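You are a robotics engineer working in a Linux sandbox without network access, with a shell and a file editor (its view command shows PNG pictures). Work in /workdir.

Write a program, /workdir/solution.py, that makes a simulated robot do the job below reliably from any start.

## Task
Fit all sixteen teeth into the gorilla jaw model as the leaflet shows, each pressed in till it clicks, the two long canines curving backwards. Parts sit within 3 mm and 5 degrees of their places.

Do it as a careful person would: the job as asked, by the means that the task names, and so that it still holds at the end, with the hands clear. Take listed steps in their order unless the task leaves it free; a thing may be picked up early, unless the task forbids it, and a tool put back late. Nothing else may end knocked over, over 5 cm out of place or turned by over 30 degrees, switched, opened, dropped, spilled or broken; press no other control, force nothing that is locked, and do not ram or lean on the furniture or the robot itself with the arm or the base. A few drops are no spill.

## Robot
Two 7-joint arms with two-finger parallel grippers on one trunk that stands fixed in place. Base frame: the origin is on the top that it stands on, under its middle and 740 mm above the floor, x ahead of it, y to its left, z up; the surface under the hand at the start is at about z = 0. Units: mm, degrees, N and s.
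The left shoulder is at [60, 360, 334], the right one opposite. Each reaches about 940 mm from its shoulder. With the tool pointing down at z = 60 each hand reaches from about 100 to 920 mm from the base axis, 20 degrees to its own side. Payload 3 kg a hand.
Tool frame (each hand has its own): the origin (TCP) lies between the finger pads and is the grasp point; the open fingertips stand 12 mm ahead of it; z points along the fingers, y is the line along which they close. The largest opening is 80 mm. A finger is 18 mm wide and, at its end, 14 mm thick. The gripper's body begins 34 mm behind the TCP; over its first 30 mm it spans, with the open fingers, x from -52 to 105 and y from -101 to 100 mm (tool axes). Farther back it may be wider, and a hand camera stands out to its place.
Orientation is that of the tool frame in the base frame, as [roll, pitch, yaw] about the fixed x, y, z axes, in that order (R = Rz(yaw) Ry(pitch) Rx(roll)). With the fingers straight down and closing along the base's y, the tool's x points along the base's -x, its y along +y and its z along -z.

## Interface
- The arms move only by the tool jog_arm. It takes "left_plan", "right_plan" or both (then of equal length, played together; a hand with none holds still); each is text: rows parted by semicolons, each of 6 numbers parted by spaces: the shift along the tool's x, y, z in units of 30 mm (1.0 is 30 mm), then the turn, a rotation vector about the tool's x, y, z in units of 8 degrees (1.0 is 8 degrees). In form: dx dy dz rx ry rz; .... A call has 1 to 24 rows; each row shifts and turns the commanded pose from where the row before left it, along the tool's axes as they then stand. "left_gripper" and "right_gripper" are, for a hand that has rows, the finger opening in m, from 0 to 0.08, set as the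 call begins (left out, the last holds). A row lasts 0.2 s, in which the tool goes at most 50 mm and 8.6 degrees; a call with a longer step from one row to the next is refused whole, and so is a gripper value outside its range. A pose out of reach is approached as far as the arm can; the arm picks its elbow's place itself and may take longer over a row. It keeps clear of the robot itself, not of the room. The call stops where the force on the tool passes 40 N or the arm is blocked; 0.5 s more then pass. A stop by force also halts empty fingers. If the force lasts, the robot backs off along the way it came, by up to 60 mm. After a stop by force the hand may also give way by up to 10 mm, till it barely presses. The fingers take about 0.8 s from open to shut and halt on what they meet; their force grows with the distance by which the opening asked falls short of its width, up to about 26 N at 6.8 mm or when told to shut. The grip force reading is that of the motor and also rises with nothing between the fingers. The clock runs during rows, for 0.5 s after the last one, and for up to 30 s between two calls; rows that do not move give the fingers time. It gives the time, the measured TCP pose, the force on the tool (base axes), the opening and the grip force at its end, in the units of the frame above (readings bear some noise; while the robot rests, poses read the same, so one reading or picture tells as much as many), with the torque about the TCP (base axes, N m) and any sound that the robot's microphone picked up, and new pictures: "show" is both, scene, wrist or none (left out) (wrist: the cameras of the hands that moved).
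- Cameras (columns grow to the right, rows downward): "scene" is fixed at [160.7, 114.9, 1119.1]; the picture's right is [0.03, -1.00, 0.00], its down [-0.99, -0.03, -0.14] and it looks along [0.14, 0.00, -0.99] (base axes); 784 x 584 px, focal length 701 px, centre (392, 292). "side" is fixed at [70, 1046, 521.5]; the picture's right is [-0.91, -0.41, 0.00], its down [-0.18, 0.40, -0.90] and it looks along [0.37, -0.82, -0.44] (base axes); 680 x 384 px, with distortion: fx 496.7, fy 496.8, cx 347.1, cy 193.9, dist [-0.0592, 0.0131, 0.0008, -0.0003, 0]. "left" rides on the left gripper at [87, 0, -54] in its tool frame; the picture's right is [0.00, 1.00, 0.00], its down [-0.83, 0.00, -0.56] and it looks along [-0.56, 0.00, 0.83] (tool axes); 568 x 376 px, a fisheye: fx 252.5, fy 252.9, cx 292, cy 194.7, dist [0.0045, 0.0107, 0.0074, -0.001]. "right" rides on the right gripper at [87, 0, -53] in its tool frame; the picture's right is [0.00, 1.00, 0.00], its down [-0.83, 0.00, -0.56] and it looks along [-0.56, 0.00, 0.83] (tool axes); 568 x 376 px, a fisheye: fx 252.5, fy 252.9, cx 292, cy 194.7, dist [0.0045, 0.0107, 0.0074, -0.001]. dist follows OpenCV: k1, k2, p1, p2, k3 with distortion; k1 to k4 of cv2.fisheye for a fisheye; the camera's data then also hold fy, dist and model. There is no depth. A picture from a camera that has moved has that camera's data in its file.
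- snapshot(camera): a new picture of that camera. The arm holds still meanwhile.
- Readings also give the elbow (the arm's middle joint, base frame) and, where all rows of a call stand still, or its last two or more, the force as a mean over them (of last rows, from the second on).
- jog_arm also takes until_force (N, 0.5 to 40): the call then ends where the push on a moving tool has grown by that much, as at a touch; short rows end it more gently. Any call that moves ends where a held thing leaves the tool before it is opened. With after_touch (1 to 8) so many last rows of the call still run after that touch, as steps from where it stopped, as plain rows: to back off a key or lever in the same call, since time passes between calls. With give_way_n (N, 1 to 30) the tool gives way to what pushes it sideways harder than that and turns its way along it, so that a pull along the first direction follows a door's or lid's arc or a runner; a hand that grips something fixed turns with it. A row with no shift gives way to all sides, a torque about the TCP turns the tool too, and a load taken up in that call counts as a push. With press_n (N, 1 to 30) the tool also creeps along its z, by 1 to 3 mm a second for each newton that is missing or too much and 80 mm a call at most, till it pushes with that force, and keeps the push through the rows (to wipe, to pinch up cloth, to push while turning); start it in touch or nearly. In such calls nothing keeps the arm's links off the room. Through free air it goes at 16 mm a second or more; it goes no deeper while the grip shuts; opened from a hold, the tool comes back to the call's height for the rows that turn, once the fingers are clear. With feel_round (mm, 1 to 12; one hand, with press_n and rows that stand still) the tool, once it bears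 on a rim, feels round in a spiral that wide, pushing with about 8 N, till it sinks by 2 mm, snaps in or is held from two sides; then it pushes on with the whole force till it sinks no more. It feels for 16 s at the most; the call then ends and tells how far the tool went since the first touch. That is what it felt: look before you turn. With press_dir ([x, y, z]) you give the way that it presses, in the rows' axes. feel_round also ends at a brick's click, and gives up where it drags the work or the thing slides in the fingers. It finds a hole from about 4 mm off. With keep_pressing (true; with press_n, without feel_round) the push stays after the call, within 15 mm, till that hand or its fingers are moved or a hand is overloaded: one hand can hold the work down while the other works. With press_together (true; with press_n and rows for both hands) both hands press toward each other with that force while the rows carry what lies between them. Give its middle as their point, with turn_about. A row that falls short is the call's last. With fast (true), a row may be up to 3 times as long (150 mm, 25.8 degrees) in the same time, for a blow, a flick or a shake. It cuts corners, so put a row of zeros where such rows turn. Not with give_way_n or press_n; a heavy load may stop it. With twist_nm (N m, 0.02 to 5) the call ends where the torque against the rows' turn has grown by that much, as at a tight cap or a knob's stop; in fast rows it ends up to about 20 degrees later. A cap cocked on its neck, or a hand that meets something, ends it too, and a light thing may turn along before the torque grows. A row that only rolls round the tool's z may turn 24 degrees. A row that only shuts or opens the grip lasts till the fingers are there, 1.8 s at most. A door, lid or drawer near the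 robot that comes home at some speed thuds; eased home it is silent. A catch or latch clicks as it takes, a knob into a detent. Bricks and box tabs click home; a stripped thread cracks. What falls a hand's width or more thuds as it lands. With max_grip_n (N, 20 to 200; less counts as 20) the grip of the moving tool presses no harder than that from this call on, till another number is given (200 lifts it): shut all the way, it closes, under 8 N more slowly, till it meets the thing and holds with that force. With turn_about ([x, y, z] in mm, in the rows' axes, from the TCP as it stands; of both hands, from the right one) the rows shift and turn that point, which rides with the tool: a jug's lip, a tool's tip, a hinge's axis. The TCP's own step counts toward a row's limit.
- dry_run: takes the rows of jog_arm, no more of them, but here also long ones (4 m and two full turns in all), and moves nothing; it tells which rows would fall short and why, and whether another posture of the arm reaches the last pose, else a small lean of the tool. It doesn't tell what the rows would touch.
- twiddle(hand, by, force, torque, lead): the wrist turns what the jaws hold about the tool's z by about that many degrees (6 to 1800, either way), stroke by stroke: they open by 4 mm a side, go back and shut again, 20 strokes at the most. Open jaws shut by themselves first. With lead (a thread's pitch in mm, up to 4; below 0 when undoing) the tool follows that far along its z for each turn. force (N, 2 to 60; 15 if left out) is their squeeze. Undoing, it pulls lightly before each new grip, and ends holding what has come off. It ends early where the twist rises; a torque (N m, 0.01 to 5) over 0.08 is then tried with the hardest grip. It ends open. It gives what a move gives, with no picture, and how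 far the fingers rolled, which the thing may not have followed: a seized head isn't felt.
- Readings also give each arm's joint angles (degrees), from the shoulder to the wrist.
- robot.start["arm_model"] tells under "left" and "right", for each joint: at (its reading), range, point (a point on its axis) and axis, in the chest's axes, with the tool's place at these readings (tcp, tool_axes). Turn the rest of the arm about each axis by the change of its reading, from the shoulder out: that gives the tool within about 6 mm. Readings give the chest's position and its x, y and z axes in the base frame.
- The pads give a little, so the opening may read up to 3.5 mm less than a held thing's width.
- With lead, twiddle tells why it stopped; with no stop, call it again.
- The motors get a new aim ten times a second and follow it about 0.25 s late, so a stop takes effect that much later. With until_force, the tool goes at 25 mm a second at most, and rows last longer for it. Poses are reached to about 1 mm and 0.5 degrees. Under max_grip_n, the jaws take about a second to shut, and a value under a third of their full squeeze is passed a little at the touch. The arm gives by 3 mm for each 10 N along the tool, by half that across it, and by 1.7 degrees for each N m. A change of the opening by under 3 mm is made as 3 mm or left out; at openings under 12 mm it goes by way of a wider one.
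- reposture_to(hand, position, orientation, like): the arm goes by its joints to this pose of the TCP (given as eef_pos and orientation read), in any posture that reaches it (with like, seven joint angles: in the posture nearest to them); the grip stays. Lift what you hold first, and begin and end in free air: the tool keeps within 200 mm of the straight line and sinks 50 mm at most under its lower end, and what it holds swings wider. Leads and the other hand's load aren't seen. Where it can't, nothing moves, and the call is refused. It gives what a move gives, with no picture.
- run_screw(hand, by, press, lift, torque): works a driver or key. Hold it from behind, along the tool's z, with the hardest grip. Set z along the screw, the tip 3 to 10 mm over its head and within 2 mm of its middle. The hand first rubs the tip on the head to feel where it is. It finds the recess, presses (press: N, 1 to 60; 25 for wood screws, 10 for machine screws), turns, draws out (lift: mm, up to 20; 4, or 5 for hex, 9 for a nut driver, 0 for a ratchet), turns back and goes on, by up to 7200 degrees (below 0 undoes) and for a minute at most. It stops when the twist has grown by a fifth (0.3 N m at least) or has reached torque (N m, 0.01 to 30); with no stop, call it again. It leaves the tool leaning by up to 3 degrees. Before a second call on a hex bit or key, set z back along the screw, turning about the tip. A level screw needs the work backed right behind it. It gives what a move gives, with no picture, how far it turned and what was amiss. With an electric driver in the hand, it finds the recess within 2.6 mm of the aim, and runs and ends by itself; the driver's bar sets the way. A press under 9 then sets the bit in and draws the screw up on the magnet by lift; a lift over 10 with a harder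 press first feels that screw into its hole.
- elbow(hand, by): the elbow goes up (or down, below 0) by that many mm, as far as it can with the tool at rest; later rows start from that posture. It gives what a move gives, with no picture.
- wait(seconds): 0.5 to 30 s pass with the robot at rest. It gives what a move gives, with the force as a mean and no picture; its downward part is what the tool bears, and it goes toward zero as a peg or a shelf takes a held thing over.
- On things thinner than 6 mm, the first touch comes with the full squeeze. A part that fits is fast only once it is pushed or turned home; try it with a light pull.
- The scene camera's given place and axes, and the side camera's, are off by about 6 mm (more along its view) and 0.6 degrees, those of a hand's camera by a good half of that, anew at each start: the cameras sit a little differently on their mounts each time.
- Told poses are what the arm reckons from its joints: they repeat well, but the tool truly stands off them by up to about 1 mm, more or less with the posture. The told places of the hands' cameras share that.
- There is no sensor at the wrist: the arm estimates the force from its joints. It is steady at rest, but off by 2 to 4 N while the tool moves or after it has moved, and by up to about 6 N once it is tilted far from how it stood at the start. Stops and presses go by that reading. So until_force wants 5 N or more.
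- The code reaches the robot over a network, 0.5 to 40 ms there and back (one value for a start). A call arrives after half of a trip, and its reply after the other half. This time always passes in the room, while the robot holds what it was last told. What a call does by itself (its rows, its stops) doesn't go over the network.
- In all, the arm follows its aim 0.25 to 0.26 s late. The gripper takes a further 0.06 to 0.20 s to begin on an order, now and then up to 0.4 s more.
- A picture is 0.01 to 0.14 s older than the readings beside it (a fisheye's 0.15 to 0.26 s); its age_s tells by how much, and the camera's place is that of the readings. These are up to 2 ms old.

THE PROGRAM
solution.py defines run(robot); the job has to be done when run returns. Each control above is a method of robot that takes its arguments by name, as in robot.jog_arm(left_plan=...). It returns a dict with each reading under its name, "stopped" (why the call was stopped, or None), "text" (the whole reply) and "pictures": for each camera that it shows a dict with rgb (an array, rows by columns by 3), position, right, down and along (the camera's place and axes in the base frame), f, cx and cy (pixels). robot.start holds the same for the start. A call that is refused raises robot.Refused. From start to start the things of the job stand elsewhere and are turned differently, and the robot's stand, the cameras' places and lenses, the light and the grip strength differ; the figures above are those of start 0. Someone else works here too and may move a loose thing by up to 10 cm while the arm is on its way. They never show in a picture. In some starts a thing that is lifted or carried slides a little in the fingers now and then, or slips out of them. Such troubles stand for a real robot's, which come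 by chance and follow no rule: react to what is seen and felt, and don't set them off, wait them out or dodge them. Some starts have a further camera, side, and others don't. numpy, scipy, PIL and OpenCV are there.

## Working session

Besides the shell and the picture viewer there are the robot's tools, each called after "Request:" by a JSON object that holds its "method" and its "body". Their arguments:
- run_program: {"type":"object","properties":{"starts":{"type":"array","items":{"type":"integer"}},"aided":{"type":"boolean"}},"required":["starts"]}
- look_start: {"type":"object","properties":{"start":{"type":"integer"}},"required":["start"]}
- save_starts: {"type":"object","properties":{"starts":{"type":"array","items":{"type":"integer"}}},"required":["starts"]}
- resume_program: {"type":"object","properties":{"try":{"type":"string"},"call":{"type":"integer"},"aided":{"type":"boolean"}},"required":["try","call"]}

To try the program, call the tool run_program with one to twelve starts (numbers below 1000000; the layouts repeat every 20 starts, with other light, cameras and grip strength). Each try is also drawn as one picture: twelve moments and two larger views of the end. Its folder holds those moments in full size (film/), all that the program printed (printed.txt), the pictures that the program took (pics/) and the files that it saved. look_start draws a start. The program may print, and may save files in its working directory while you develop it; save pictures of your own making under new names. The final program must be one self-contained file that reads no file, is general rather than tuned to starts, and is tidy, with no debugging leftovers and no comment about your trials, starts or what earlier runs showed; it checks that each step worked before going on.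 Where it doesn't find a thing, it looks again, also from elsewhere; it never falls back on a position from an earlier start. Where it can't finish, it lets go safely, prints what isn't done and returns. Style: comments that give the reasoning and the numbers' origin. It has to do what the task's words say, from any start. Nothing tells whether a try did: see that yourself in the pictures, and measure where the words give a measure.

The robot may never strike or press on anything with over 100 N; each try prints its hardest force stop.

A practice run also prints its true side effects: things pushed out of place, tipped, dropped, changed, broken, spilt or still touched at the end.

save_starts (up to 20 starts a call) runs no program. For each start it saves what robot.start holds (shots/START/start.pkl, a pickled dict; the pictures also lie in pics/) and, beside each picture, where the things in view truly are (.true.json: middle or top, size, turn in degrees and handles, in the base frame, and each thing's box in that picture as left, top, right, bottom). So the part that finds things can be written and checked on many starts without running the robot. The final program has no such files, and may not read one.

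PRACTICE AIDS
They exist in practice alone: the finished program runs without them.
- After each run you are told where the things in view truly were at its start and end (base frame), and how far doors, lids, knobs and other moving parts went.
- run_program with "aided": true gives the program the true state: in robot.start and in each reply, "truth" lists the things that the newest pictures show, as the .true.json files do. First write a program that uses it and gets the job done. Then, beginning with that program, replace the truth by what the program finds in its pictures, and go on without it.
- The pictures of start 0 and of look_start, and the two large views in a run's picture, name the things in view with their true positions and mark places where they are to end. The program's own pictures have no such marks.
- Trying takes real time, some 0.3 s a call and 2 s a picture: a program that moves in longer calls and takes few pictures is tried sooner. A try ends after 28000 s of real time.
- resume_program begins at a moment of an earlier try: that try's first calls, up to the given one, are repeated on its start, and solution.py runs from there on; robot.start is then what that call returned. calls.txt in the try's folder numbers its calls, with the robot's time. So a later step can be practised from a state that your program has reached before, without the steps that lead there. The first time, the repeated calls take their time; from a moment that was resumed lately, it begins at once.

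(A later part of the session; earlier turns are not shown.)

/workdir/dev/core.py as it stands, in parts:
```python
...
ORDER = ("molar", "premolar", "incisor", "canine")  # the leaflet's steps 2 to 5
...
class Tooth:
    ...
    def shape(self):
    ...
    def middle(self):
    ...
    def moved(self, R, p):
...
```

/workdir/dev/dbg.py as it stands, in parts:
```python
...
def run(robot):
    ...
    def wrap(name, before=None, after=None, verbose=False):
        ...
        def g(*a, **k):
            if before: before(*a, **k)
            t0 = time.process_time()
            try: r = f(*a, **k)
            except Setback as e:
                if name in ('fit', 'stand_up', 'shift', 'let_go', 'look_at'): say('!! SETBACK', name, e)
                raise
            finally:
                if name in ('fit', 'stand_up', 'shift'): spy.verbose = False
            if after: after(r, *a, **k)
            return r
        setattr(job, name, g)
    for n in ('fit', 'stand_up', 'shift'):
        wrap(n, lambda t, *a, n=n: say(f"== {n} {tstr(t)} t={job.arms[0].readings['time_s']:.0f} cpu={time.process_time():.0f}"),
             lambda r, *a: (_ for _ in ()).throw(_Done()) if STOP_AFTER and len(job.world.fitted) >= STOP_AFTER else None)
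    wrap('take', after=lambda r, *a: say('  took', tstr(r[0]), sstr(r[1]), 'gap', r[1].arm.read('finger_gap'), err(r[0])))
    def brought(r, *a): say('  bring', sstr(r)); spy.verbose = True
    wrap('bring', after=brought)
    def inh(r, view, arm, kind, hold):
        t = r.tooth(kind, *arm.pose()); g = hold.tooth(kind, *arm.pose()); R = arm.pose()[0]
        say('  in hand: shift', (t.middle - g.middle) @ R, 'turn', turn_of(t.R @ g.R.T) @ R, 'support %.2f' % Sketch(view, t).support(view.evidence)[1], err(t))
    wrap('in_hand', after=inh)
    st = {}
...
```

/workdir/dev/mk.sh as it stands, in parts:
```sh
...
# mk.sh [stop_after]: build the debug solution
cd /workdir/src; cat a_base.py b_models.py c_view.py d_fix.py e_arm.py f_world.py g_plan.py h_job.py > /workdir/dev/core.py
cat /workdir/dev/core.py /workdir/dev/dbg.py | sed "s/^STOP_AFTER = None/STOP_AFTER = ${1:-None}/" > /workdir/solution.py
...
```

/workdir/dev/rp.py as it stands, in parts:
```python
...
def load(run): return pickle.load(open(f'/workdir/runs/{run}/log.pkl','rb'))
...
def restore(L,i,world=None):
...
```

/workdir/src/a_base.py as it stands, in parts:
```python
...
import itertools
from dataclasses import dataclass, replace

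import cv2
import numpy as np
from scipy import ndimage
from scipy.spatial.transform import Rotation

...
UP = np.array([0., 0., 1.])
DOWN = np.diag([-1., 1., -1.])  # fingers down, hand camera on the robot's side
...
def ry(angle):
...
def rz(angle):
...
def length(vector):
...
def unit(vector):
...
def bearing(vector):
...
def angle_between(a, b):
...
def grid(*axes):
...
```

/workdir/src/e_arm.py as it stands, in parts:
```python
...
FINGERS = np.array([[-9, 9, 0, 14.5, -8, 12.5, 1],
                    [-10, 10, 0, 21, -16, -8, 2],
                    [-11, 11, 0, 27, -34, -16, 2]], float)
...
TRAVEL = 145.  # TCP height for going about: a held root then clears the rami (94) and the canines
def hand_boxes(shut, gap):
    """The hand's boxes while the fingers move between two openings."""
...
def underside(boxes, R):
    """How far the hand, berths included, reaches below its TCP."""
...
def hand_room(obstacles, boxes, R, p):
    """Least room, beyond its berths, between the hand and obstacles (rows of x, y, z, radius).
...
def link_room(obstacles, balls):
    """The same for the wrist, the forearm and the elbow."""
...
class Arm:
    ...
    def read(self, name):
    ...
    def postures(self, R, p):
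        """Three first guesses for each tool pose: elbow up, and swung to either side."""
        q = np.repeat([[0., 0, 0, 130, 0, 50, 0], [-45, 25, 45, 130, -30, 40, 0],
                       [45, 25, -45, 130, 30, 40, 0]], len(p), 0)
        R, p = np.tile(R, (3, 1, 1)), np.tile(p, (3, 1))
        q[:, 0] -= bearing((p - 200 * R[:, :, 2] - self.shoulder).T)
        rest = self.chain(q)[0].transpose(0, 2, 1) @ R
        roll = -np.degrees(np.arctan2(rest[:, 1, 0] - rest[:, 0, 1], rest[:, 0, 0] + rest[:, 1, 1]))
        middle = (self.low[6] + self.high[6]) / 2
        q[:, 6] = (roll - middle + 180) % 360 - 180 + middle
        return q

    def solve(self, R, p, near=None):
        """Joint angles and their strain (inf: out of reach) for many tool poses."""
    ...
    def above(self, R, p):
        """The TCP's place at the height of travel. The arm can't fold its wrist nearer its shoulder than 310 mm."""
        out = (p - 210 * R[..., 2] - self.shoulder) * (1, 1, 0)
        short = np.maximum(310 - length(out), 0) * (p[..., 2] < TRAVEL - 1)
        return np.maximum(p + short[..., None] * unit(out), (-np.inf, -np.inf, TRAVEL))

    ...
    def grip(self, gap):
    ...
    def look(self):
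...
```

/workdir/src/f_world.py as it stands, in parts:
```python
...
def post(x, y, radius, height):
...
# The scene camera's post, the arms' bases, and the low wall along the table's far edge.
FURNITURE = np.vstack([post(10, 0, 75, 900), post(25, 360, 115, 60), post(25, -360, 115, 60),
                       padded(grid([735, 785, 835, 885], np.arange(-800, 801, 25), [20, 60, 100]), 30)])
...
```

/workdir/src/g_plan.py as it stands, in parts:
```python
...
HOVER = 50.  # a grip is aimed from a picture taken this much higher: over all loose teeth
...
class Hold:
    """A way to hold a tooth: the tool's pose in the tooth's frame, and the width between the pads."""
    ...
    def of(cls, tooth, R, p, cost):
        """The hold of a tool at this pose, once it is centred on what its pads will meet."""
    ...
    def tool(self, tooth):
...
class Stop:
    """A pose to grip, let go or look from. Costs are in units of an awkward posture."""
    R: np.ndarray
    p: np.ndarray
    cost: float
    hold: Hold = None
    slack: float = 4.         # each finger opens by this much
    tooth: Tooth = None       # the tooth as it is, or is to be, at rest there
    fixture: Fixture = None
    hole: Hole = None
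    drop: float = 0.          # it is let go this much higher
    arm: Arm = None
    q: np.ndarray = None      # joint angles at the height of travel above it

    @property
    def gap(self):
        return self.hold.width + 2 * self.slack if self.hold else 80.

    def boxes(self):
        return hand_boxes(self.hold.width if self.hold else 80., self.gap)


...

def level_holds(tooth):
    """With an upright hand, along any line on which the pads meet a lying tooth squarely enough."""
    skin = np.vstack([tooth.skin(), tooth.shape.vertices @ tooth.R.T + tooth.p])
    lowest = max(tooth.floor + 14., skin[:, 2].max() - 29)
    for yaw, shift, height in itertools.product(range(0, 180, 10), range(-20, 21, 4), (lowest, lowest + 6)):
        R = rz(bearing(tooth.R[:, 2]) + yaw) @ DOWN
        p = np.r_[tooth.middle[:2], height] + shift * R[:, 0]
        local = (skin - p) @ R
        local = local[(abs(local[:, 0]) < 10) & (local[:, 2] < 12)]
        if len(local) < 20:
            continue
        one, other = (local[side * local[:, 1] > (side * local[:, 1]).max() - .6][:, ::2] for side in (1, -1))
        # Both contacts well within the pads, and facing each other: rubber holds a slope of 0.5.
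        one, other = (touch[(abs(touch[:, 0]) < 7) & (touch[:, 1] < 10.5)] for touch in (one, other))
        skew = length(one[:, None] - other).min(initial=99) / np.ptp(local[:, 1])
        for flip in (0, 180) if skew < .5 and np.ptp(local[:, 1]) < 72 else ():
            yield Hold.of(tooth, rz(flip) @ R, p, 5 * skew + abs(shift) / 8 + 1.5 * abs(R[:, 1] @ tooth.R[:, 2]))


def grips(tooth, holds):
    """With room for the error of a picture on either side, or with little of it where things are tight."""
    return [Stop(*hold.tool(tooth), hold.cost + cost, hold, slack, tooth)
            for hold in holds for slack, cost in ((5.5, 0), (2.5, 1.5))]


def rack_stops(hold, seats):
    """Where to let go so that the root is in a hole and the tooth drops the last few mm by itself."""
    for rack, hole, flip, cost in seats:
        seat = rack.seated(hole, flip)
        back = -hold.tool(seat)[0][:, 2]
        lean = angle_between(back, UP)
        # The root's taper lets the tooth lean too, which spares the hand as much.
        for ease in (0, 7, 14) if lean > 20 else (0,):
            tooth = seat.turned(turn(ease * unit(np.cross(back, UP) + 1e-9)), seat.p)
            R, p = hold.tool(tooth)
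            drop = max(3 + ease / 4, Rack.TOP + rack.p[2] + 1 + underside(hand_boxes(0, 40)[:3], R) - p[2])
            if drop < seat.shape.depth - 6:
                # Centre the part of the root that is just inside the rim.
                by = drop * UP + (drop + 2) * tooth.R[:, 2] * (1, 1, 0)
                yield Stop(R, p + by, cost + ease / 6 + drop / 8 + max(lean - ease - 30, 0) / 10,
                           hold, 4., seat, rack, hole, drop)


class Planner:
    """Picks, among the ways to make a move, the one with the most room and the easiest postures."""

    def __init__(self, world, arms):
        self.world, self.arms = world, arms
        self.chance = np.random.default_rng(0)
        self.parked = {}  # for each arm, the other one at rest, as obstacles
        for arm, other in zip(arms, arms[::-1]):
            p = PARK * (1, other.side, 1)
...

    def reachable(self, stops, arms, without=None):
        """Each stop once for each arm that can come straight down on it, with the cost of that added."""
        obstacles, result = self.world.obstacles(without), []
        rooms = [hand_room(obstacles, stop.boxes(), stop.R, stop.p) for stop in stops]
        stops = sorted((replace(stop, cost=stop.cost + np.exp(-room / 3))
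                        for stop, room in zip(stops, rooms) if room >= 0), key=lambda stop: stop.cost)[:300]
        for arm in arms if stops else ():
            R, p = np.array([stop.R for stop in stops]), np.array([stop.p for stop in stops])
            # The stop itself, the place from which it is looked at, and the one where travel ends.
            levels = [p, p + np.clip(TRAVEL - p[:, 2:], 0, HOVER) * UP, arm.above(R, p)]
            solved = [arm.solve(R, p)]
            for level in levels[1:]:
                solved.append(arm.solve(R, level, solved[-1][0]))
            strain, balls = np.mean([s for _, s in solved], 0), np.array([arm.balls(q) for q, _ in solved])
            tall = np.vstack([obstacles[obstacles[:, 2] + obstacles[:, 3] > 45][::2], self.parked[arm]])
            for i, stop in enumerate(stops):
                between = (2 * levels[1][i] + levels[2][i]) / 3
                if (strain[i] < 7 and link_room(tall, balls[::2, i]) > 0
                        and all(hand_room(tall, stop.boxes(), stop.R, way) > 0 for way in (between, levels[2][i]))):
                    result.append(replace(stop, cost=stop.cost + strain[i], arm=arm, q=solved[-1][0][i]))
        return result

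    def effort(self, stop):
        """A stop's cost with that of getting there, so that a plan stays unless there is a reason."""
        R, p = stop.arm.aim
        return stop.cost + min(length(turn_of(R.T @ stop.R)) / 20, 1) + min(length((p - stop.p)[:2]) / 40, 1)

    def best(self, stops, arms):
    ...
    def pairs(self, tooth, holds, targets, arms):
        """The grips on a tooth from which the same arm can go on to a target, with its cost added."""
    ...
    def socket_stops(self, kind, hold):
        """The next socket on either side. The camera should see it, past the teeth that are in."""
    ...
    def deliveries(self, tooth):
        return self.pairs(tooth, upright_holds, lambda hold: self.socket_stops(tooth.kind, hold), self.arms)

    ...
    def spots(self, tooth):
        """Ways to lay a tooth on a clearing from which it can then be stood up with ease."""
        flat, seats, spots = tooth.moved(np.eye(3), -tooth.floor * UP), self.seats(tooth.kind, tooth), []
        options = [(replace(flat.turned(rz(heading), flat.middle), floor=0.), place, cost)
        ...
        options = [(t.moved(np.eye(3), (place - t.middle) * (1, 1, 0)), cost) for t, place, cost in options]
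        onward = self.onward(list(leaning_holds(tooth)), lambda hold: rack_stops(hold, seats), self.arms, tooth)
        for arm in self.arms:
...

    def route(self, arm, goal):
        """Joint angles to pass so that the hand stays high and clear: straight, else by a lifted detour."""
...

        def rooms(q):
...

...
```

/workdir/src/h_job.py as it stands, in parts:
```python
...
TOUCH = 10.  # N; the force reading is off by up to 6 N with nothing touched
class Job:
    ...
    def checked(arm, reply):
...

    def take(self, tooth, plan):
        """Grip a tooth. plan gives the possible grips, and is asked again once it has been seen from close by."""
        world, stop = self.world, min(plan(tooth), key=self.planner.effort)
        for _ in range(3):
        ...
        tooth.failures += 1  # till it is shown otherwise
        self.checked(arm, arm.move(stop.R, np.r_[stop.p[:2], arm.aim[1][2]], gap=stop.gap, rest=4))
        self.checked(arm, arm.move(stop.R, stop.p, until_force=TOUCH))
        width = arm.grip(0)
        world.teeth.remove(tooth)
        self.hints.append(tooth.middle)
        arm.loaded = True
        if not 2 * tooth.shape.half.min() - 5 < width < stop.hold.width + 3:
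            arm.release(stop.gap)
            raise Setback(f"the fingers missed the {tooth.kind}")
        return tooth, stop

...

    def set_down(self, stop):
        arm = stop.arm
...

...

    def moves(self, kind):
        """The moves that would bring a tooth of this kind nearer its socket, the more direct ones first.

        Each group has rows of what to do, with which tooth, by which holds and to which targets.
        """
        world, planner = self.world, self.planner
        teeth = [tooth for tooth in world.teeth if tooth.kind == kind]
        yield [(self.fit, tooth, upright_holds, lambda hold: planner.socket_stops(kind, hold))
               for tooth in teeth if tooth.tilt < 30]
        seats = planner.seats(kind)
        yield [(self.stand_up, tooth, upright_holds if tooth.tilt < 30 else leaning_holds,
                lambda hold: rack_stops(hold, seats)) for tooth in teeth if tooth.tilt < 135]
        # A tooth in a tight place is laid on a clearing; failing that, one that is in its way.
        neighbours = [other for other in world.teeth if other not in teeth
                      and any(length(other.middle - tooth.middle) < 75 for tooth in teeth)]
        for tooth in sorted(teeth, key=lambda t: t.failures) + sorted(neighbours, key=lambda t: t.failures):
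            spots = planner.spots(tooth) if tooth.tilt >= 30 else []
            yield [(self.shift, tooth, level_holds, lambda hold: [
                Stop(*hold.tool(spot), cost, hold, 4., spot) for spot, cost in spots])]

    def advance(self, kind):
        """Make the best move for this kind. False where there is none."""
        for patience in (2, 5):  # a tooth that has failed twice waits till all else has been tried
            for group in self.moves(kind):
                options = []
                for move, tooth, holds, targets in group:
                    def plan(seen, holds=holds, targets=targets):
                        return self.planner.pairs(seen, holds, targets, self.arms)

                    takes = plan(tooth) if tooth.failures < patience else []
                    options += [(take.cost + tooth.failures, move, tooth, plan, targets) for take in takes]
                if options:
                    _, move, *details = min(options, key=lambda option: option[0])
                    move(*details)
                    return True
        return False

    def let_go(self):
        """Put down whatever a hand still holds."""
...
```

```bash
cd /workdir/src; python - <<'E'
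s=open('e_arm.py').read()
s=s.replace("        q[:, 0] -= bearing((p - 200 * R[:, :, 2] - self.shoulder).T)\n","        q[:, 0] -= self.side * bearing((p - 200 * R[:, :, 2] - self.shoulder).T)  # the arms mirror each other\n")
s=s.replace("roll = -np.degrees(np.arctan2(","roll = -self.side * np.degrees(np.arctan2(")
s=s.replace("nearer its shoulder than 310 mm","nearer its shoulder than 345 mm").replace("np.maximum(310 - length(out), 0)","np.maximum(345 - length(out), 0)")
open('e_arm.py','w').write(s)
s=open('f_world.py').read()
s=s.replace("post(10, 0, 75, 900)","post(10, 0, 50, 900)")
open('f_world.py','w').write(s)
s=open('a_base.py').read()
s=s.replace("from scipy.spatial.transform","from scipy.spatial import cKDTree\nfrom scipy.spatial.transform")
open('a_base.py','w').write(s)

s=open('g_plan.py').read()
a=s.index("def level_holds(tooth):"); b=s.index("def grips(")
s=s[:a]+'''def level_holds(tooth):
    """Any grip on a lying tooth in which the pads meet it squarely enough, just to move it."""
    skin = np.vstack([tooth.skin(), tooth.shape.vertices @ tooth.R.T + tooth.p])
    for yaw, lean in itertools.product(range(0, 360, 10), (0, 30)):  # leaning helps at the ends of the reach
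        R = rz(bearing(tooth.R[:, 2]) + yaw) @ ry(lean) @ DOWN
        lowest = max(tooth.floor + underside(FINGERS, R) + .5, skin[:, 2].max() - 29)
        for shift, height in itertools.product(range(-20, 21, 4), (lowest, lowest + 6)):
            p = np.r_[tooth.middle[:2], height] + shift * unit(R[:, 0] * (1, 1, 0))
            local = (skin - p) @ R
            local = local[(abs(local[:, 0]) < 10) & (local[:, 2] < 12)]
            if len(local) < 20:
                continue
            # Both contacts have to lie well within the pads and face each other; rubber holds a slope of 0.5.
            one, other = (local[side * local[:, 1] > (side * local[:, 1]).max() - .6][:, ::2] for side in (1, -1))
            one, other = (touch[(abs(touch[:, 0]) < 7) & (touch[:, 1] < 10.5)] for touch in (one, other))
            skew = length(one[:, None] - other).min(initial=99) / np.ptp(local[:, 1])
            if skew < .5 and 9 < np.ptp(local[:, 1]) < 72:
                yield Hold.of(tooth, R, p, 5 * skew + abs(shift) / 8 + 1.5 * abs(R[:, 1] @ tooth.R[:, 2]) + lean / 40)


'''+s[b:]
a=s.index("    def reachable(self"); b=s.index("    def effort(")
s=s[:a]+'''    def reachable(self, stops, arms, without=None):
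        """The cheaper stops, once for each arm that can come down on them, with the cost of that added."""
        obstacles, result = self.world.obstacles(without), []
        rooms = [hand_room(obstacles, stop.boxes(), stop.R, stop.p) for stop in stops]
        stops = sorted((replace(stop, cost=stop.cost + np.exp(-room / 3))
                        for stop, room in zip(stops, rooms) if room >= 0), key=lambda stop: stop.cost)
        tall = obstacles[obstacles[:, 2] + obstacles[:, 3] > 45][::2]
        while stops and len(result) < 20:
            some, stops = stops[:250], stops[250:]
            result += [stop for arm in arms for stop in self.postured(some, arm, np.vstack([tall, self.parked[arm]]))]
        return result

    @staticmethod
    def postured(stops, arm, obstacles):
        R, p = np.array([stop.R for stop in stops]), np.array([stop.p for stop in stops])
        # The stop itself, the place from which it is looked at, and the one where travel ends.
        hover, high = p + np.clip(TRAVEL - p[:, 2:], 0, HOVER) * UP, arm.above(R, p)
        low_q, low_strain = arm.solve(R, p)
        hover_q, hover_strain = arm.solve(R, hover, low_q)
        high_q, high_strain = arm.solve(R, high, hover_q)
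        strain, balls = (low_strain + hover_strain + high_strain) / 3, np.array([arm.balls(low_q), arm.balls(high_q)])
        for i, stop in enumerate(stops):
            if strain[i] < 7 and link_room(obstacles, balls[:, i]) > 0 and all(
                    hand_room(obstacles, stop.boxes(), stop.R, way) > 0 for way in (high[i], (2 * hover[i] + high[i]) / 3)):
                yield replace(stop, cost=stop.cost + strain[i], arm=arm, q=high_q[i])

'''+s[b:]
s=s.replace('''    drop: float = 0.          # it is let go this much higher
''','''    drop: float = 0.          # it is let go this much higher
    way: np.ndarray = None    # the stroke that drags it from there
''')
s=s.replace('''    def route(self, arm, goal):''','''    def drags(self, tooth):
        """Where to set the shut fingers on a tooth that they can't get round, and which way to draw it."""
        obstacles, skin = self.world.obstacles(tooth), tooth.skin()
        tree, shut = cKDTree(obstacles[:, :3]), Hold(np.eye(3), np.zeros(3), 0.)

        def room(way):
            apart, nearest = tree.query(skin + way)
            return (apart - obstacles[nearest, 3]).min()

        ways = [rz(heading) @ (40, 0, 0) for heading in range(0, 360, 15)]
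        ways = sorted((way for way in ways if min(room(share * way) for share in (.2, .4, .7, 1)) > 1.5),
                      key=lambda way: -room(way) - room(way / 4))[:3]
        top, stops = skin[skin[:, 2].argmax()], []
        for way, yaw, (x, y) in itertools.product(ways, range(0, 360, 30), grid([-5, 0, 5], [-8, 0, 8])):
            R = rz(bearing(way) + yaw) @ DOWN
            p = top + R @ (x, y, -10)  # the fingertips 2 mm lower than its top
            if all(hand_room(obstacles, hand_boxes(0, 0), R, p + share * way) > 0 for share in (.3, .6, 1)):
                stops.append(Stop(R, p, np.hypot(x, y) / 5 - room(way) / 10 + tooth.failures * self.chance.random(),
                                  shut, 0., tooth, way=way))
        return self.reachable(stops, self.arms, tooth)

    def route(self, arm, goal):''')
open('g_plan.py','w').write(s)

s=open('h_job.py').read()
s=s.replace('''    def take(self, tooth, plan):
        """Grip a tooth. plan gives the possible grips, and is asked again once it has been seen from close by."""
''','''    def approach(self, tooth, plan):
        """Bring a hand over a tooth. plan gives the possible stops, and is asked again after a close look."""
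''')
s=s.replace('''gap=stop.gap, rest=4))
        self.checked(arm, arm.move(stop.R, stop.p, until_force=TOUCH))
        width = arm.grip(0)
        world.teeth.remove(tooth)
''','''gap=stop.gap, rest=4))
        return tooth, stop

    def take(self, tooth, plan):
        tooth, stop = self.approach(tooth, plan)
        arm = stop.arm
        self.checked(arm, arm.move(stop.R, stop.p, until_force=TOUCH))
        width = arm.grip(0)
        self.world.teeth.remove(tooth)
''')
s=s.replace("        if not 2 * tooth.shape.half.min() - 5 < width < stop.hold.width + 3:","        if not min(2 * tooth.shape.half.min(), stop.hold.width) - 5 < width < stop.hold.width + 3:")
s=s.replace('''    def set_down(self, stop):''','''    def drag(self, tooth, plan):
        """Out of a corner, under the fingertips: their rubber holds it better than the mat does."""
        tooth, stop = self.approach(tooth, plan)
        arm = stop.arm
        arm.move(stop.R, stop.p - 3 * UP, until_force=6.)
        arm.shift(stop.way, step=5., press_n=6.)
        self.world.teeth.remove(tooth)
        self.world.teeth.append(replace(tooth.moved(np.eye(3), stop.way), trust=0.))  # to be looked at
        self.hints.append(tooth.middle)

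    def set_down(self, stop):''')
a=s.index("    def moves(self, kind):"); b=s.index("    def let_go(self):")
s=s[:a]+'''    def moves(self, kind):
        """Groups of moves that bring a tooth of this kind nearer its socket, the more direct ones first.

        A move is a tooth, what gives the stops to begin it with, and what carries it out.
        """
        world, planner = self.world, self.planner

        def carry(tooth, finish, holds, targets):
            return tooth, lambda seen: planner.pairs(seen, holds, targets, self.arms), partial(finish, targets=targets)

        teeth = [tooth for tooth in world.teeth if tooth.kind == kind]
        yield [carry(tooth, self.fit, upright_holds, partial(planner.socket_stops, kind))
               for tooth in teeth if tooth.tilt < 30]
        seats = planner.seats(kind)
        yield [carry(tooth, self.stand_up, upright_holds if tooth.tilt < 30 else leaning_holds,
                     partial(rack_stops, seats)) for tooth in teeth if tooth.tilt < 135]
        # A tooth in a tight place is moved to a clearing; failing that, one that is in its way.
        neighbours = [other for other in world.teeth if other not in teeth
                      and any(length(other.middle - tooth.middle) < 60 for tooth in teeth)]
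        for group in (teeth, neighbours):
            lying = sorted((tooth for tooth in group if tooth.tilt >= 30), key=lambda tooth: tooth.failures)
            for tooth in lying:
                yield [carry(tooth, self.shift, level_holds, partial(spot_stops, planner.spots(tooth)))]
            yield [(tooth, planner.drags, self.drag) for tooth in lying]

    def advance(self, kind):
        """Make the best move for this kind. False where there is none."""
        for patience in (3, 7):  # a tooth that keeps failing waits till all else has been tried
            for group in self.moves(kind):
                options = [(stop.cost + tooth.failures, tooth, plan, move) for tooth, plan, move in group
                           if tooth.failures < patience for stop in plan(tooth)]
                if options:
                    _, tooth, plan, move = min(options, key=lambda option: option[0])
                    move(tooth, plan)
                    return True
        return False

'''+s[b:]
open('h_job.py','w').write(s)
s=open('g_plan.py').read()
s=s.replace("def rack_stops(hold, seats):","def rack_stops(seats, hold):").replace("lambda hold: rack_stops(hold, seats)","partial(rack_stops, seats)").replace("lambda hold: self.socket_stops(tooth.kind, hold)","partial(self.socket_stops, tooth.kind)")
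s=s.replace('''class Planner:''','''def spot_stops(spots, hold):
    return [Stop(*hold.tool(spot), cost, hold, 4., spot) for spot, cost in spots]


class Planner:''')
open('g_plan.py','w').write(s)
s=open('a_base.py').read()
s=s.replace("from dataclasses import dataclass, replace\n","from dataclasses import dataclass, replace\nfrom functools import partial\n")
open('a_base.py','w').write(s)
s=open('../dev/dbg.py').read()
s=s.replace("if name in ('fit', 'stand_up', 'shift', 'let_go'","if name in ('fit', 'stand_up', 'shift', 'drag', 'let_go'").replace("if name in ('fit', 'stand_up', 'shift'): spy","if name in ('fit', 'stand_up', 'shift', 'drag'): spy").replace("for n in ('fit', 'stand_up', 'shift'):","for n in ('fit', 'stand_up', 'shift', 'drag'):")
s=s.replace("lambda t, *a, n=n: say","lambda t, *a, n=n, **k: (setattr(spy, 'verbose', n == 'drag'), say").replace("cpu={time.process_time():.0f}\"),","cpu={time.process_time():.0f}\")),").replace("lambda r, *a: (_ for","lambda r, *a, **k: (_ for")
open('../dev/dbg.py','w').write(s)
E
../dev/mk.sh; cd ..; cat > /tmp/t.py <<'E'
exec(open('/workdir/dev/rp.py').read().split("if __name__")[0])
L=load('008_start0')
job,arm,v=restore(L,17); w,P=job.world,job.planner
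for kind in ORDER:
    t0=time.time(); seats=P.seats(kind); print(kind,'seats',[(int(r is w.racks[1]),int(h.x),int(h.y),f,round(c,1)) for r,h,f,c in seats if f==0 or kind=='canine'],'%.1fs'%(time.time()-t0))
    for t in w.teeth:
        if t.kind!=kind: continue
        t0=time.time(); tk=P.pairs(t,leaning_holds,partial(rack_stops,seats),job.arms); t1=time.time()
        best={}
        for s in sorted(tk,key=lambda s:-s.cost): best[s.arm.name[0],round(angle_between(-s.R[:,2],UP))]=round(s.cost,1)
        print('  ',t.middle[:2],'%.1fs'%(t1-t0),' '.join(f'{a}{l}:{c}' for (a,l),c in sorted(best.items())))
        if not tk:
            sp=P.spots(t); t2=time.time(); tk=P.pairs(t,level_holds,partial(spot_stops,sp),job.arms)
            print('      shift %.1f %.1fs'%(t2-t1,time.time()-t2),len(sp),len(tk),[(s.arm.name[0],round(s.cost,1),round(s.hold.cost,1),s.slack,round(angle_between(s.R[:,1],t.R[:,2]))) for s in sorted(tk,key=lambda s:s.cost)[:2]])
        if not tk:
            t2=time.time(); tk=P.drags(t); print('      drag %.1fs'%(time.time()-t2),len(tk),[(s.arm.name[0],round(s.cost,1),s.way) for s in sorted(tk,key=lambda s:s.cost)[:2]])
E
python /tmp/t.py 2>&1 | sed 's/np.float64//g'
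```

```text
molar seats [(0, 25, 26, 0, (7.5)), (0, 75, 26, 0, (6.3)), (1, -75, 26, 0, (4.5)), (1, -25, -26, 0, (4.5)), (1, 75, 26, 0, (4.6))] 1.1s
   [301.9 424.8] 0.1s 
      shift 2.1 1.9s 11 21 [('r', (11.3), (1.3), 5.5, 81), ('r', (11.3), (1.3), 5.5, 81)]
   [337.9 505. ] 0.5s l20:12.0 l25:10.3 l30:9.8 l35:8.7 l40:7.5 l45:7.2 l50:8.0
   [319.8 337.8] 0.0s 
      shift 2.9 1.7s 15 0 []
      drag 1.9s 12 [('r', (-2.2), array([-40.,   0.,   0.])), ('r', (-2.1), array([-40.,   0.,   0.]))]
   [538.4  41.6] 0.2s l20:8.1 l25:7.6 r20:8.2 r25:7.6
   [ 338.4 -184.8] 0.0s 
      shift 2.2 2.3s 16 32 [('l', (8.7), (1.6), 5.5, 125), ('l', (8.7), (1.6), 5.5, 125)]
   [ 517.8 -123.5] 0.2s l20:8.0 l25:8.0 r20:8.2 r25:8.3
premolar seats [(0, -25, -26, 0, (1.5)), (0, 75, -26, 0, (3.1)), (1, -75, -26, 0, (1.6)), (1, 25, 26, 0, (1.6))] 1.0s
   [514.2 269.5] 0.3s l20:7.2 l25:6.5 l30:6.4
   [475.1 388.7] 0.0s 
      shift 1.7 0.9s 10 0 []
      drag 1.8s 212 [('l', (-1.7), array([28.3, 28.3,  0. ])), ('l', (-1.7), array([28.3, 28.3,  0. ]))]
   [ 281.2 -147.4] 0.2s l20:7.1 l25:6.4 l30:6.1 l35:5.7 r20:8.3 r25:7.3 r30:6.5 r35:6.3
   [ 510.1 -204.9] 0.1s l20:7.5 l25:7.0 l30:8.0 r20:9.1 r25:9.2
incisor seats [(0, -75, -26, 0, (1.1)), (0, 25, -26, 0, (3.0)), (1, -25, 26, 0, (1.9)), (1, 75, -26, 0, (1.2))] 0.6s
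   [533.  377.4] 0.1s 
      shift 1.3 1.3s 12 40 [('l', (7.4), (0.0), 5.5, 90), ('l', (7.4), (0.0), 5.5, 90)]
   [467.5 368.3] 0.0s 
      shift 1.4 0.5s 15 0 []
      drag 0.6s 0 []
   [525.5 -17.1] 0.0s 
      shift 1.7 1.5s 16 39 [('r', (6.9), (0.6), 5.5, 70), ('r', (7.0), (0.6), 5.5, 110)]
   [320.7 -30.1] 0.0s 
      shift 1.6 1.4s 16 40 [('l', (5.7), (0.4), 5.5, 100), ('l', (5.7), (0.4), 5.5, 100)]
canine seats [(0, -25, 26, 0, (1.1)), (0, -25, 26, 180, (1.1)), (1, 25, -26, 0, (1.1)), (1, 25, -26, 180, (1.1))] 1.1s
   [462.7 589.4] 0.3s l40:6.5 l45:5.7 l50:5.8
   [457.9  87.7] 0.1s 
      shift 1.8 1.6s 16 40 [('r', (6.5), (0.0), 5.5, 90), ('r', (6.6), (0.0), 5.5, 90)]
```

Request:
{"method": "run_program", "body": {"starts": [0], "aided": true}}

```text
start 0: the program ran to its end; ended at 4620 s after 2528 calls; force stops 0; side effects: none; picture: runs/009_start0/film.png
truly, at the start (base frame, mm): gorilla jaw model middle [263.0, 138.0, 47.0], turned 99.0 degrees; molar tooth middle [323.0, 343.0, 11.0], turned 59.0 degrees; incisor tooth middle [472.0, 367.0, 7.0], turned 156.0 degrees; canine tooth middle [468.0, 590.0, 11.0], turned 41.0 degrees; premolar tooth middle [476.0, 393.0, 10.0], turned 3.0 degrees; molar tooth middle [302.0, 430.0, 12.0], turned 6.0 degrees; incisor tooth middle [530.0, 376.0, 9.0], turned 90.0 degrees; molar tooth middle [339.0, 498.0, 12.0], turned -173.0 degrees; premolar tooth middle [511.0, 264.0, 10.0], turned 136.0 degrees; molar tooth middle [335.0, -188.0, 11.0], turned -134.0 degrees; premolar tooth middle [277.0, -150.0, 10.0], turned 123.0 degrees; incisor tooth middle [319.0, -27.0, 7.0], turned 150.0 degrees; molar tooth middle [524.0, -125.0, 11.0], turned -16.0 degrees; premolar tooth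 middle [515.0, -202.0, 10.0], turned -57.0 degrees; canine tooth middle [455.0, 91.0, 11.0], turned 175.0 degrees; molar tooth middle [533.0, 44.0, 11.0], turned 162.0 degrees
truly, at the end (base frame, mm): gorilla jaw model middle [262.0, 138.0, 47.0], turned 99.0 degrees; molar tooth middle [323.0, 343.0, 11.0], turned 59.0 degrees; incisor tooth middle [362.0, 127.0, 55.0], turned -82.0 degrees; canine tooth middle [338.0, 200.0, 63.0], turned 101.0 degrees; premolar tooth middle [312.0, 197.0, 53.0], turned -80.0 degrees; molar tooth middle [741.0, -237.0, 11.0], turned -71.0 degrees; incisor tooth middle [500.0, 150.0, 20.0], turned -90.0 degrees; molar tooth middle [219.0, 81.0, 52.0], turned 101.0 degrees; premolar tooth middle [290.0, 193.0, 53.0], turned 99.0 degrees; molar tooth middle [202.0, -51.0, 11.0], turned 74.0 degrees; premolar tooth middle [328.0, 98.0, 53.0], turned 99.0 degrees; incisor tooth middle [500.0, 209.0, 20.0], turned 94.0 degrees; molar tooth middle [279.0, 91.0, 52.0], turned 99.0 degrees; premolar tooth middle [305.0, 95.0, 53.0], turned 99.0 degrees; canine tooth middle [353.0, 103.0, 63.0], turned 100.0 degrees; molar tooth middle [249.0, 86.0, 52.0], turned 101.0 degrees
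sn't show in the hand.
Beginning anew: the incisor doesn't show in the hand.
Beginning anew: the incisor doesn't show in the hand.
Beginning anew: the incisor isn't where it was.
Beginning anew: the incisor doesn't show in the hand.
Beginning anew: the incisor isn't where it was.
Beginning anew: the incisor doesn't show in the hand.
Beginning anew: the incisor doesn't show in the hand.
Beginning anew: the incisor doesn't show in the hand.
Beginning anew: the incisor doesn't show in the hand.
Beginning anew: the incisor doesn't show in the hand.
Beginning anew: the incisor doesn't show in the hand.
Beginning anew: the incisor doesn't show in the hand.
Beginning anew: the incisor doesn't show in the hand.
Beginning anew: the incisor doesn't show in the hand.
Beginning anew: the incisor's root didn't enter the rack.
Beginning anew: the incisor doesn't show in the hand.
Beginning anew: the incisor's root didn't enter the rack.
Beginning anew: the incisor doesn't show in the hand.
Beginning anew: the incisor's root didn't enter the rack.
Beginning anew: the incisor doesn't show in the hand.
Beginning anew: the incisor's root didn't enter the rack.
Beginning anew: the incisor doesn't show in the hand.
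Beginning anew: the incisor's root didn't enter the rack.
Beginning anew: the incisor doesn't show in the hand.
Beginning anew: the incisor's root didn't enter the rack.
Beginning anew: the incisor doesn't show in the hand.
Beginning anew: the incisor's root didn't enter the rack.
Beginning anew: the incisor doesn't show in the hand.
Beginning anew: the incisor's root didn't enter the rack.
Beginning anew: the incisor doesn't show in the hand.
Beginning anew: the incisor doesn't show in the hand.
Beginning anew: the incisor doesn't show in the hand.
Beginning anew: the incisor doesn't show in the hand.
Beginning anew: the incisor doesn't show in the hand.
Beginning anew: the incisor doesn't show in the hand.
Beginning anew: the incisor doesn't show in the hand.
Beginning anew: the incisor doesn't show in the hand.
Beginning anew: the incisor doesn't show in the hand.
Beginning anew: the incisor doesn't show in the hand.
Beginning anew: the incisor doesn't show in the hand.
Beginning anew: the incisor doesn't show in the hand.
Beginning anew: the incisor doesn't show in the hand.
Beginning anew: the incisor doesn't show in the hand.
Beginning anew: the incisor isn't where it was.
Not done: molar, molar, molar, incisor, incisor.
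calls 2473 pics 405 fitted 11 cpu 787
```

```bash
cd /workdir; grep -E '^==|SETBACK' runs/009_start0/log.txt | cut -c1-150 | head -90
```

```text
== stand_up molar mid=[337.9 504.6  14.7] tilt=69 head=96 floor=0.0 trust=0.81 fail=0 t=85 cpu=9
== fit molar mid=[ 437.9 -143.2   33.6] tilt=0 head=0 floor=0.0 trust=0.50 fail=0 t=114 cpu=10
== stand_up molar mid=[538.2  41.8  13.6] tilt=65 head=-19 floor=0.0 trust=0.89 fail=0 t=150 cpu=13
== fit molar mid=[359.  313.9  34.8] tilt=0 head=0 floor=0.0 trust=0.50 fail=0 t=179 cpu=14
== stand_up molar mid=[ 518.1 -122.9   13.2] tilt=66 head=163 floor=0.0 trust=0.94 fail=0 t=211 cpu=17
== fit molar mid=[374.7 -47.5  34.2] tilt=0 head=0 floor=0.0 trust=0.50 fail=0 t=245 cpu=18
== shift molar mid=[ 338.6 -184.6   13.5] tilt=64 head=45 floor=0.0 trust=0.95 fail=0 t=279 cpu=22
== shift molar mid=[302.7 422.6  14.8] tilt=69 head=-84 floor=0.0 trust=1.47 fail=0 t=316 cpu=30
!! SETBACK shift the right arm can't go there: it found no way there; nothing moved
== shift molar mid=[230.7 -58.3  13.4] tilt=73 head=41 floor=0.0 trust=0.83 fail=1 t=419 cpu=47
== shift molar mid=[200.  -60.   13.4] tilt=73 head=41 floor=0.0 trust=0.50 fail=2 t=471 cpu=62
== drag molar mid=[319.1 337.1  13.4] tilt=75 head=-114 floor=0.0 trust=0.82 fail=0 t=514 cpu=75
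!! SETBACK drag the right arm can't go there: it found no way there; nothing moved
== drag molar mid=[319.1 337.1  13.4] tilt=75 head=-114 floor=0.0 trust=0.82 fail=0 t=535 cpu=84
!! SETBACK drag the right arm can't go there: it found no way there; nothing moved
== drag molar mid=[319.1 337.1  13.4] tilt=75 head=-114 floor=0.0 trust=0.82 fail=0 t=535 cpu=93
!! SETBACK drag the right arm can't go there: it found no way there; nothing moved
== drag molar mid=[319.1 337.1  13.4] tilt=75 head=-114 floor=0.0 trust=0.82 fail=0 t=535 cpu=102
!! SETBACK drag the right arm can't go there: it found no way there; nothing moved
== drag molar mid=[319.1 337.1  13.4] tilt=75 head=-114 floor=0.0 trust=0.82 fail=0 t=535 cpu=111
!! SETBACK drag the right arm can't go there: it found no way there; nothing moved
== drag molar mid=[319.1 337.1  13.4] tilt=75 head=-114 floor=0.0 trust=0.82 fail=0 t=535 cpu=120
!! SETBACK drag the right arm can't go there: it found no way there; nothing moved
== drag molar mid=[319.1 337.1  13.4] tilt=75 head=-114 floor=0.0 trust=0.82 fail=0 t=535 cpu=130
!! SETBACK drag the right arm can't go there: it found no way there; nothing moved
== drag molar mid=[319.1 337.1  13.4] tilt=75 head=-114 floor=0.0 trust=0.82 fail=0 t=535 cpu=140
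!! SETBACK drag the right arm can't go there: it found no way there; nothing moved
== drag molar mid=[319.1 337.1  13.4] tilt=75 head=-114 floor=0.0 trust=0.82 fail=0 t=535 cpu=149
!! SETBACK drag the right arm can't go there: it found no way there; nothing moved
== drag molar mid=[319.1 337.1  13.4] tilt=75 head=-114 floor=0.0 trust=0.82 fail=0 t=535 cpu=159
!! SETBACK drag the right arm can't go there: it found no way there; nothing moved
== drag molar mid=[319.1 337.1  13.4] tilt=75 head=-114 floor=0.0 trust=0.82 fail=0 t=535 cpu=168
!! SETBACK drag the right arm can't go there: it found no way there; nothing moved
== drag molar mid=[319.1 337.1  13.4] tilt=75 head=-114 floor=0.0 trust=0.82 fail=0 t=535 cpu=178
!! SETBACK drag the right arm can't go there: it found no way there; nothing moved
== drag molar mid=[319.1 337.1  13.4] tilt=75 head=-114 floor=0.0 trust=0.82 fail=0 t=535 cpu=188
!! SETBACK drag the right arm can't go there: it found no way there; nothing moved
== drag molar mid=[319.1 337.1  13.4] tilt=75 head=-114 floor=0.0 trust=0.82 fail=0 t=535 cpu=198
!! SETBACK drag the right arm can't go there: it found no way there; nothing moved
== drag molar mid=[319.1 337.1  13.4] tilt=75 head=-114 floor=0.0 trust=0.82 fail=0 t=535 cpu=207
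!! SETBACK drag the right arm can't go there: it found no way there; nothing moved
== drag molar mid=[319.1 337.1  13.4] tilt=75 head=-114 floor=0.0 trust=0.82 fail=0 t=535 cpu=217
!! SETBACK drag the right arm can't go there: it found no way there; nothing moved
== drag molar mid=[319.1 337.1  13.4] tilt=75 head=-114 floor=0.0 trust=0.82 fail=0 t=535 cpu=226
!! SETBACK drag the right arm can't go there: it found no way there; nothing moved
== drag molar mid=[319.1 337.1  13.4] tilt=75 head=-114 floor=0.0 trust=0.82 fail=0 t=535 cpu=235
!! SETBACK drag the right arm can't go there: it found no way there; nothing moved
== drag molar mid=[319.1 337.1  13.4] tilt=75 head=-114 floor=0.0 trust=0.82 fail=0 t=535 cpu=244
!! SETBACK drag the right arm can't go there: it found no way there; nothing moved
== drag molar mid=[319.1 337.1  13.4] tilt=75 head=-114 floor=0.0 trust=0.82 fail=0 t=535 cpu=253
!! SETBACK drag the right arm can't go there: it found no way there; nothing moved
== drag molar mid=[319.1 337.1  13.4] tilt=75 head=-114 floor=0.0 trust=0.82 fail=0 t=535 cpu=263
!! SETBACK drag the right arm can't go there: it found no way there; nothing moved
== drag molar mid=[319.1 337.1  13.4] tilt=75 head=-114 floor=0.0 trust=0.82 fail=0 t=535 cpu=272
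!! SETBACK drag the right arm can't go there: it found no way there; nothing moved
== drag molar mid=[319.1 337.1  13.4] tilt=75 head=-114 floor=0.0 trust=0.82 fail=0 t=535 cpu=281
!! SETBACK drag the right arm can't go there: it found no way there; nothing moved
== drag molar mid=[319.1 337.1  13.4] tilt=75 head=-114 floor=0.0 trust=0.82 fail=0 t=535 cpu=290
!! SETBACK drag the right arm can't go there: it found no way there; nothing moved
== drag molar mid=[319.1 337.1  13.4] tilt=75 head=-114 floor=0.0 trust=0.82 fail=0 t=535 cpu=300
!! SETBACK drag the right arm can't go there: it found no way there; nothing moved
== drag molar mid=[319.1 337.1  13.4] tilt=75 head=-114 floor=0.0 trust=0.82 fail=0 t=535 cpu=309
!! SETBACK drag the right arm can't go there: it found no way there; nothing moved
== drag molar mid=[319.1 337.1  13.4] tilt=75 head=-114 floor=0.0 trust=0.82 fail=0 t=535 cpu=320
!! SETBACK drag the right arm can't go there: it found no way there; nothing moved
== drag molar mid=[319.1 337.1  13.4] tilt=75 head=-114 floor=0.0 trust=0.82 fail=0 t=535 cpu=329
!! SETBACK drag the right arm can't go there: it found no way there; nothing moved
== drag molar mid=[319.1 337.1  13.4] tilt=75 head=-114 floor=0.0 trust=0.82 fail=0 t=535 cpu=339
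!! SETBACK drag the right arm can't go there: it found no way there; nothing moved
== drag molar mid=[319.1 337.1  13.4] tilt=75 head=-114 floor=0.0 trust=0.82 fail=0 t=535 cpu=349
!! SETBACK drag the right arm can't go there: it found no way there; nothing moved
== drag molar mid=[319.1 337.1  13.4] tilt=75 head=-114 floor=0.0 trust=0.82 fail=0 t=535 cpu=358
!! SETBACK drag the right arm can't go there: it found no way there; nothing moved
== drag molar mid=[319.1 337.1  13.4] tilt=75 head=-114 floor=0.0 trust=0.82 fail=0 t=535 cpu=368
!! SETBACK drag the right arm can't go there: it found no way there; nothing moved
== drag molar mid=[319.1 337.1  13.4] tilt=75 head=-114 floor=0.0 trust=0.82 fail=0 t=535 cpu=378
!! SETBACK drag the right arm can't go there: it found no way there; nothing moved
== drag molar mid=[319.1 337.1  13.4] tilt=75 head=-114 floor=0.0 trust=0.82 fail=0 t=535 cpu=388
!! SETBACK drag the right arm can't go there: it found no way there; nothing moved
== drag molar mid=[319.1 337.1  13.4] tilt=75 head=-114 floor=0.0 trust=0.82 fail=0 t=535 cpu=398
!! SETBACK drag the right arm can't go there: it found no way there; nothing moved
== drag molar mid=[319.1 337.1  13.4] tilt=75 head=-114 floor=0.0 trust=0.82 fail=0 t=535 cpu=407
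!! SETBACK drag the right arm can't go there: it found no way there; nothing moved
== drag molar mid=[319.1 337.1  13.4] tilt=75 head=-114 floor=0.0 trust=0.82 fail=0 t=535 cpu=418
!! SETBACK drag the right arm can't go there: it found no way there; nothing moved
== drag molar mid=[319.1 337.1  13.4] tilt=75 head=-114 floor=0.0 trust=0.82 fail=0 t=535 cpu=428
!! SETBACK drag the right arm can't go there: it found no way there; nothing moved
== drag molar mid=[319.1 337.1  13.4] tilt=75 head=-114 floor=0.0 trust=0.82 fail=0 t=535 cpu=437
!! SETBACK drag the right arm can't go there: it found no way there; nothing moved
== drag molar mid=[319.1 337.1  13.4] tilt=75 head=-114 floor=0.0 trust=0.82 fail=0 t=535 cpu=446
```

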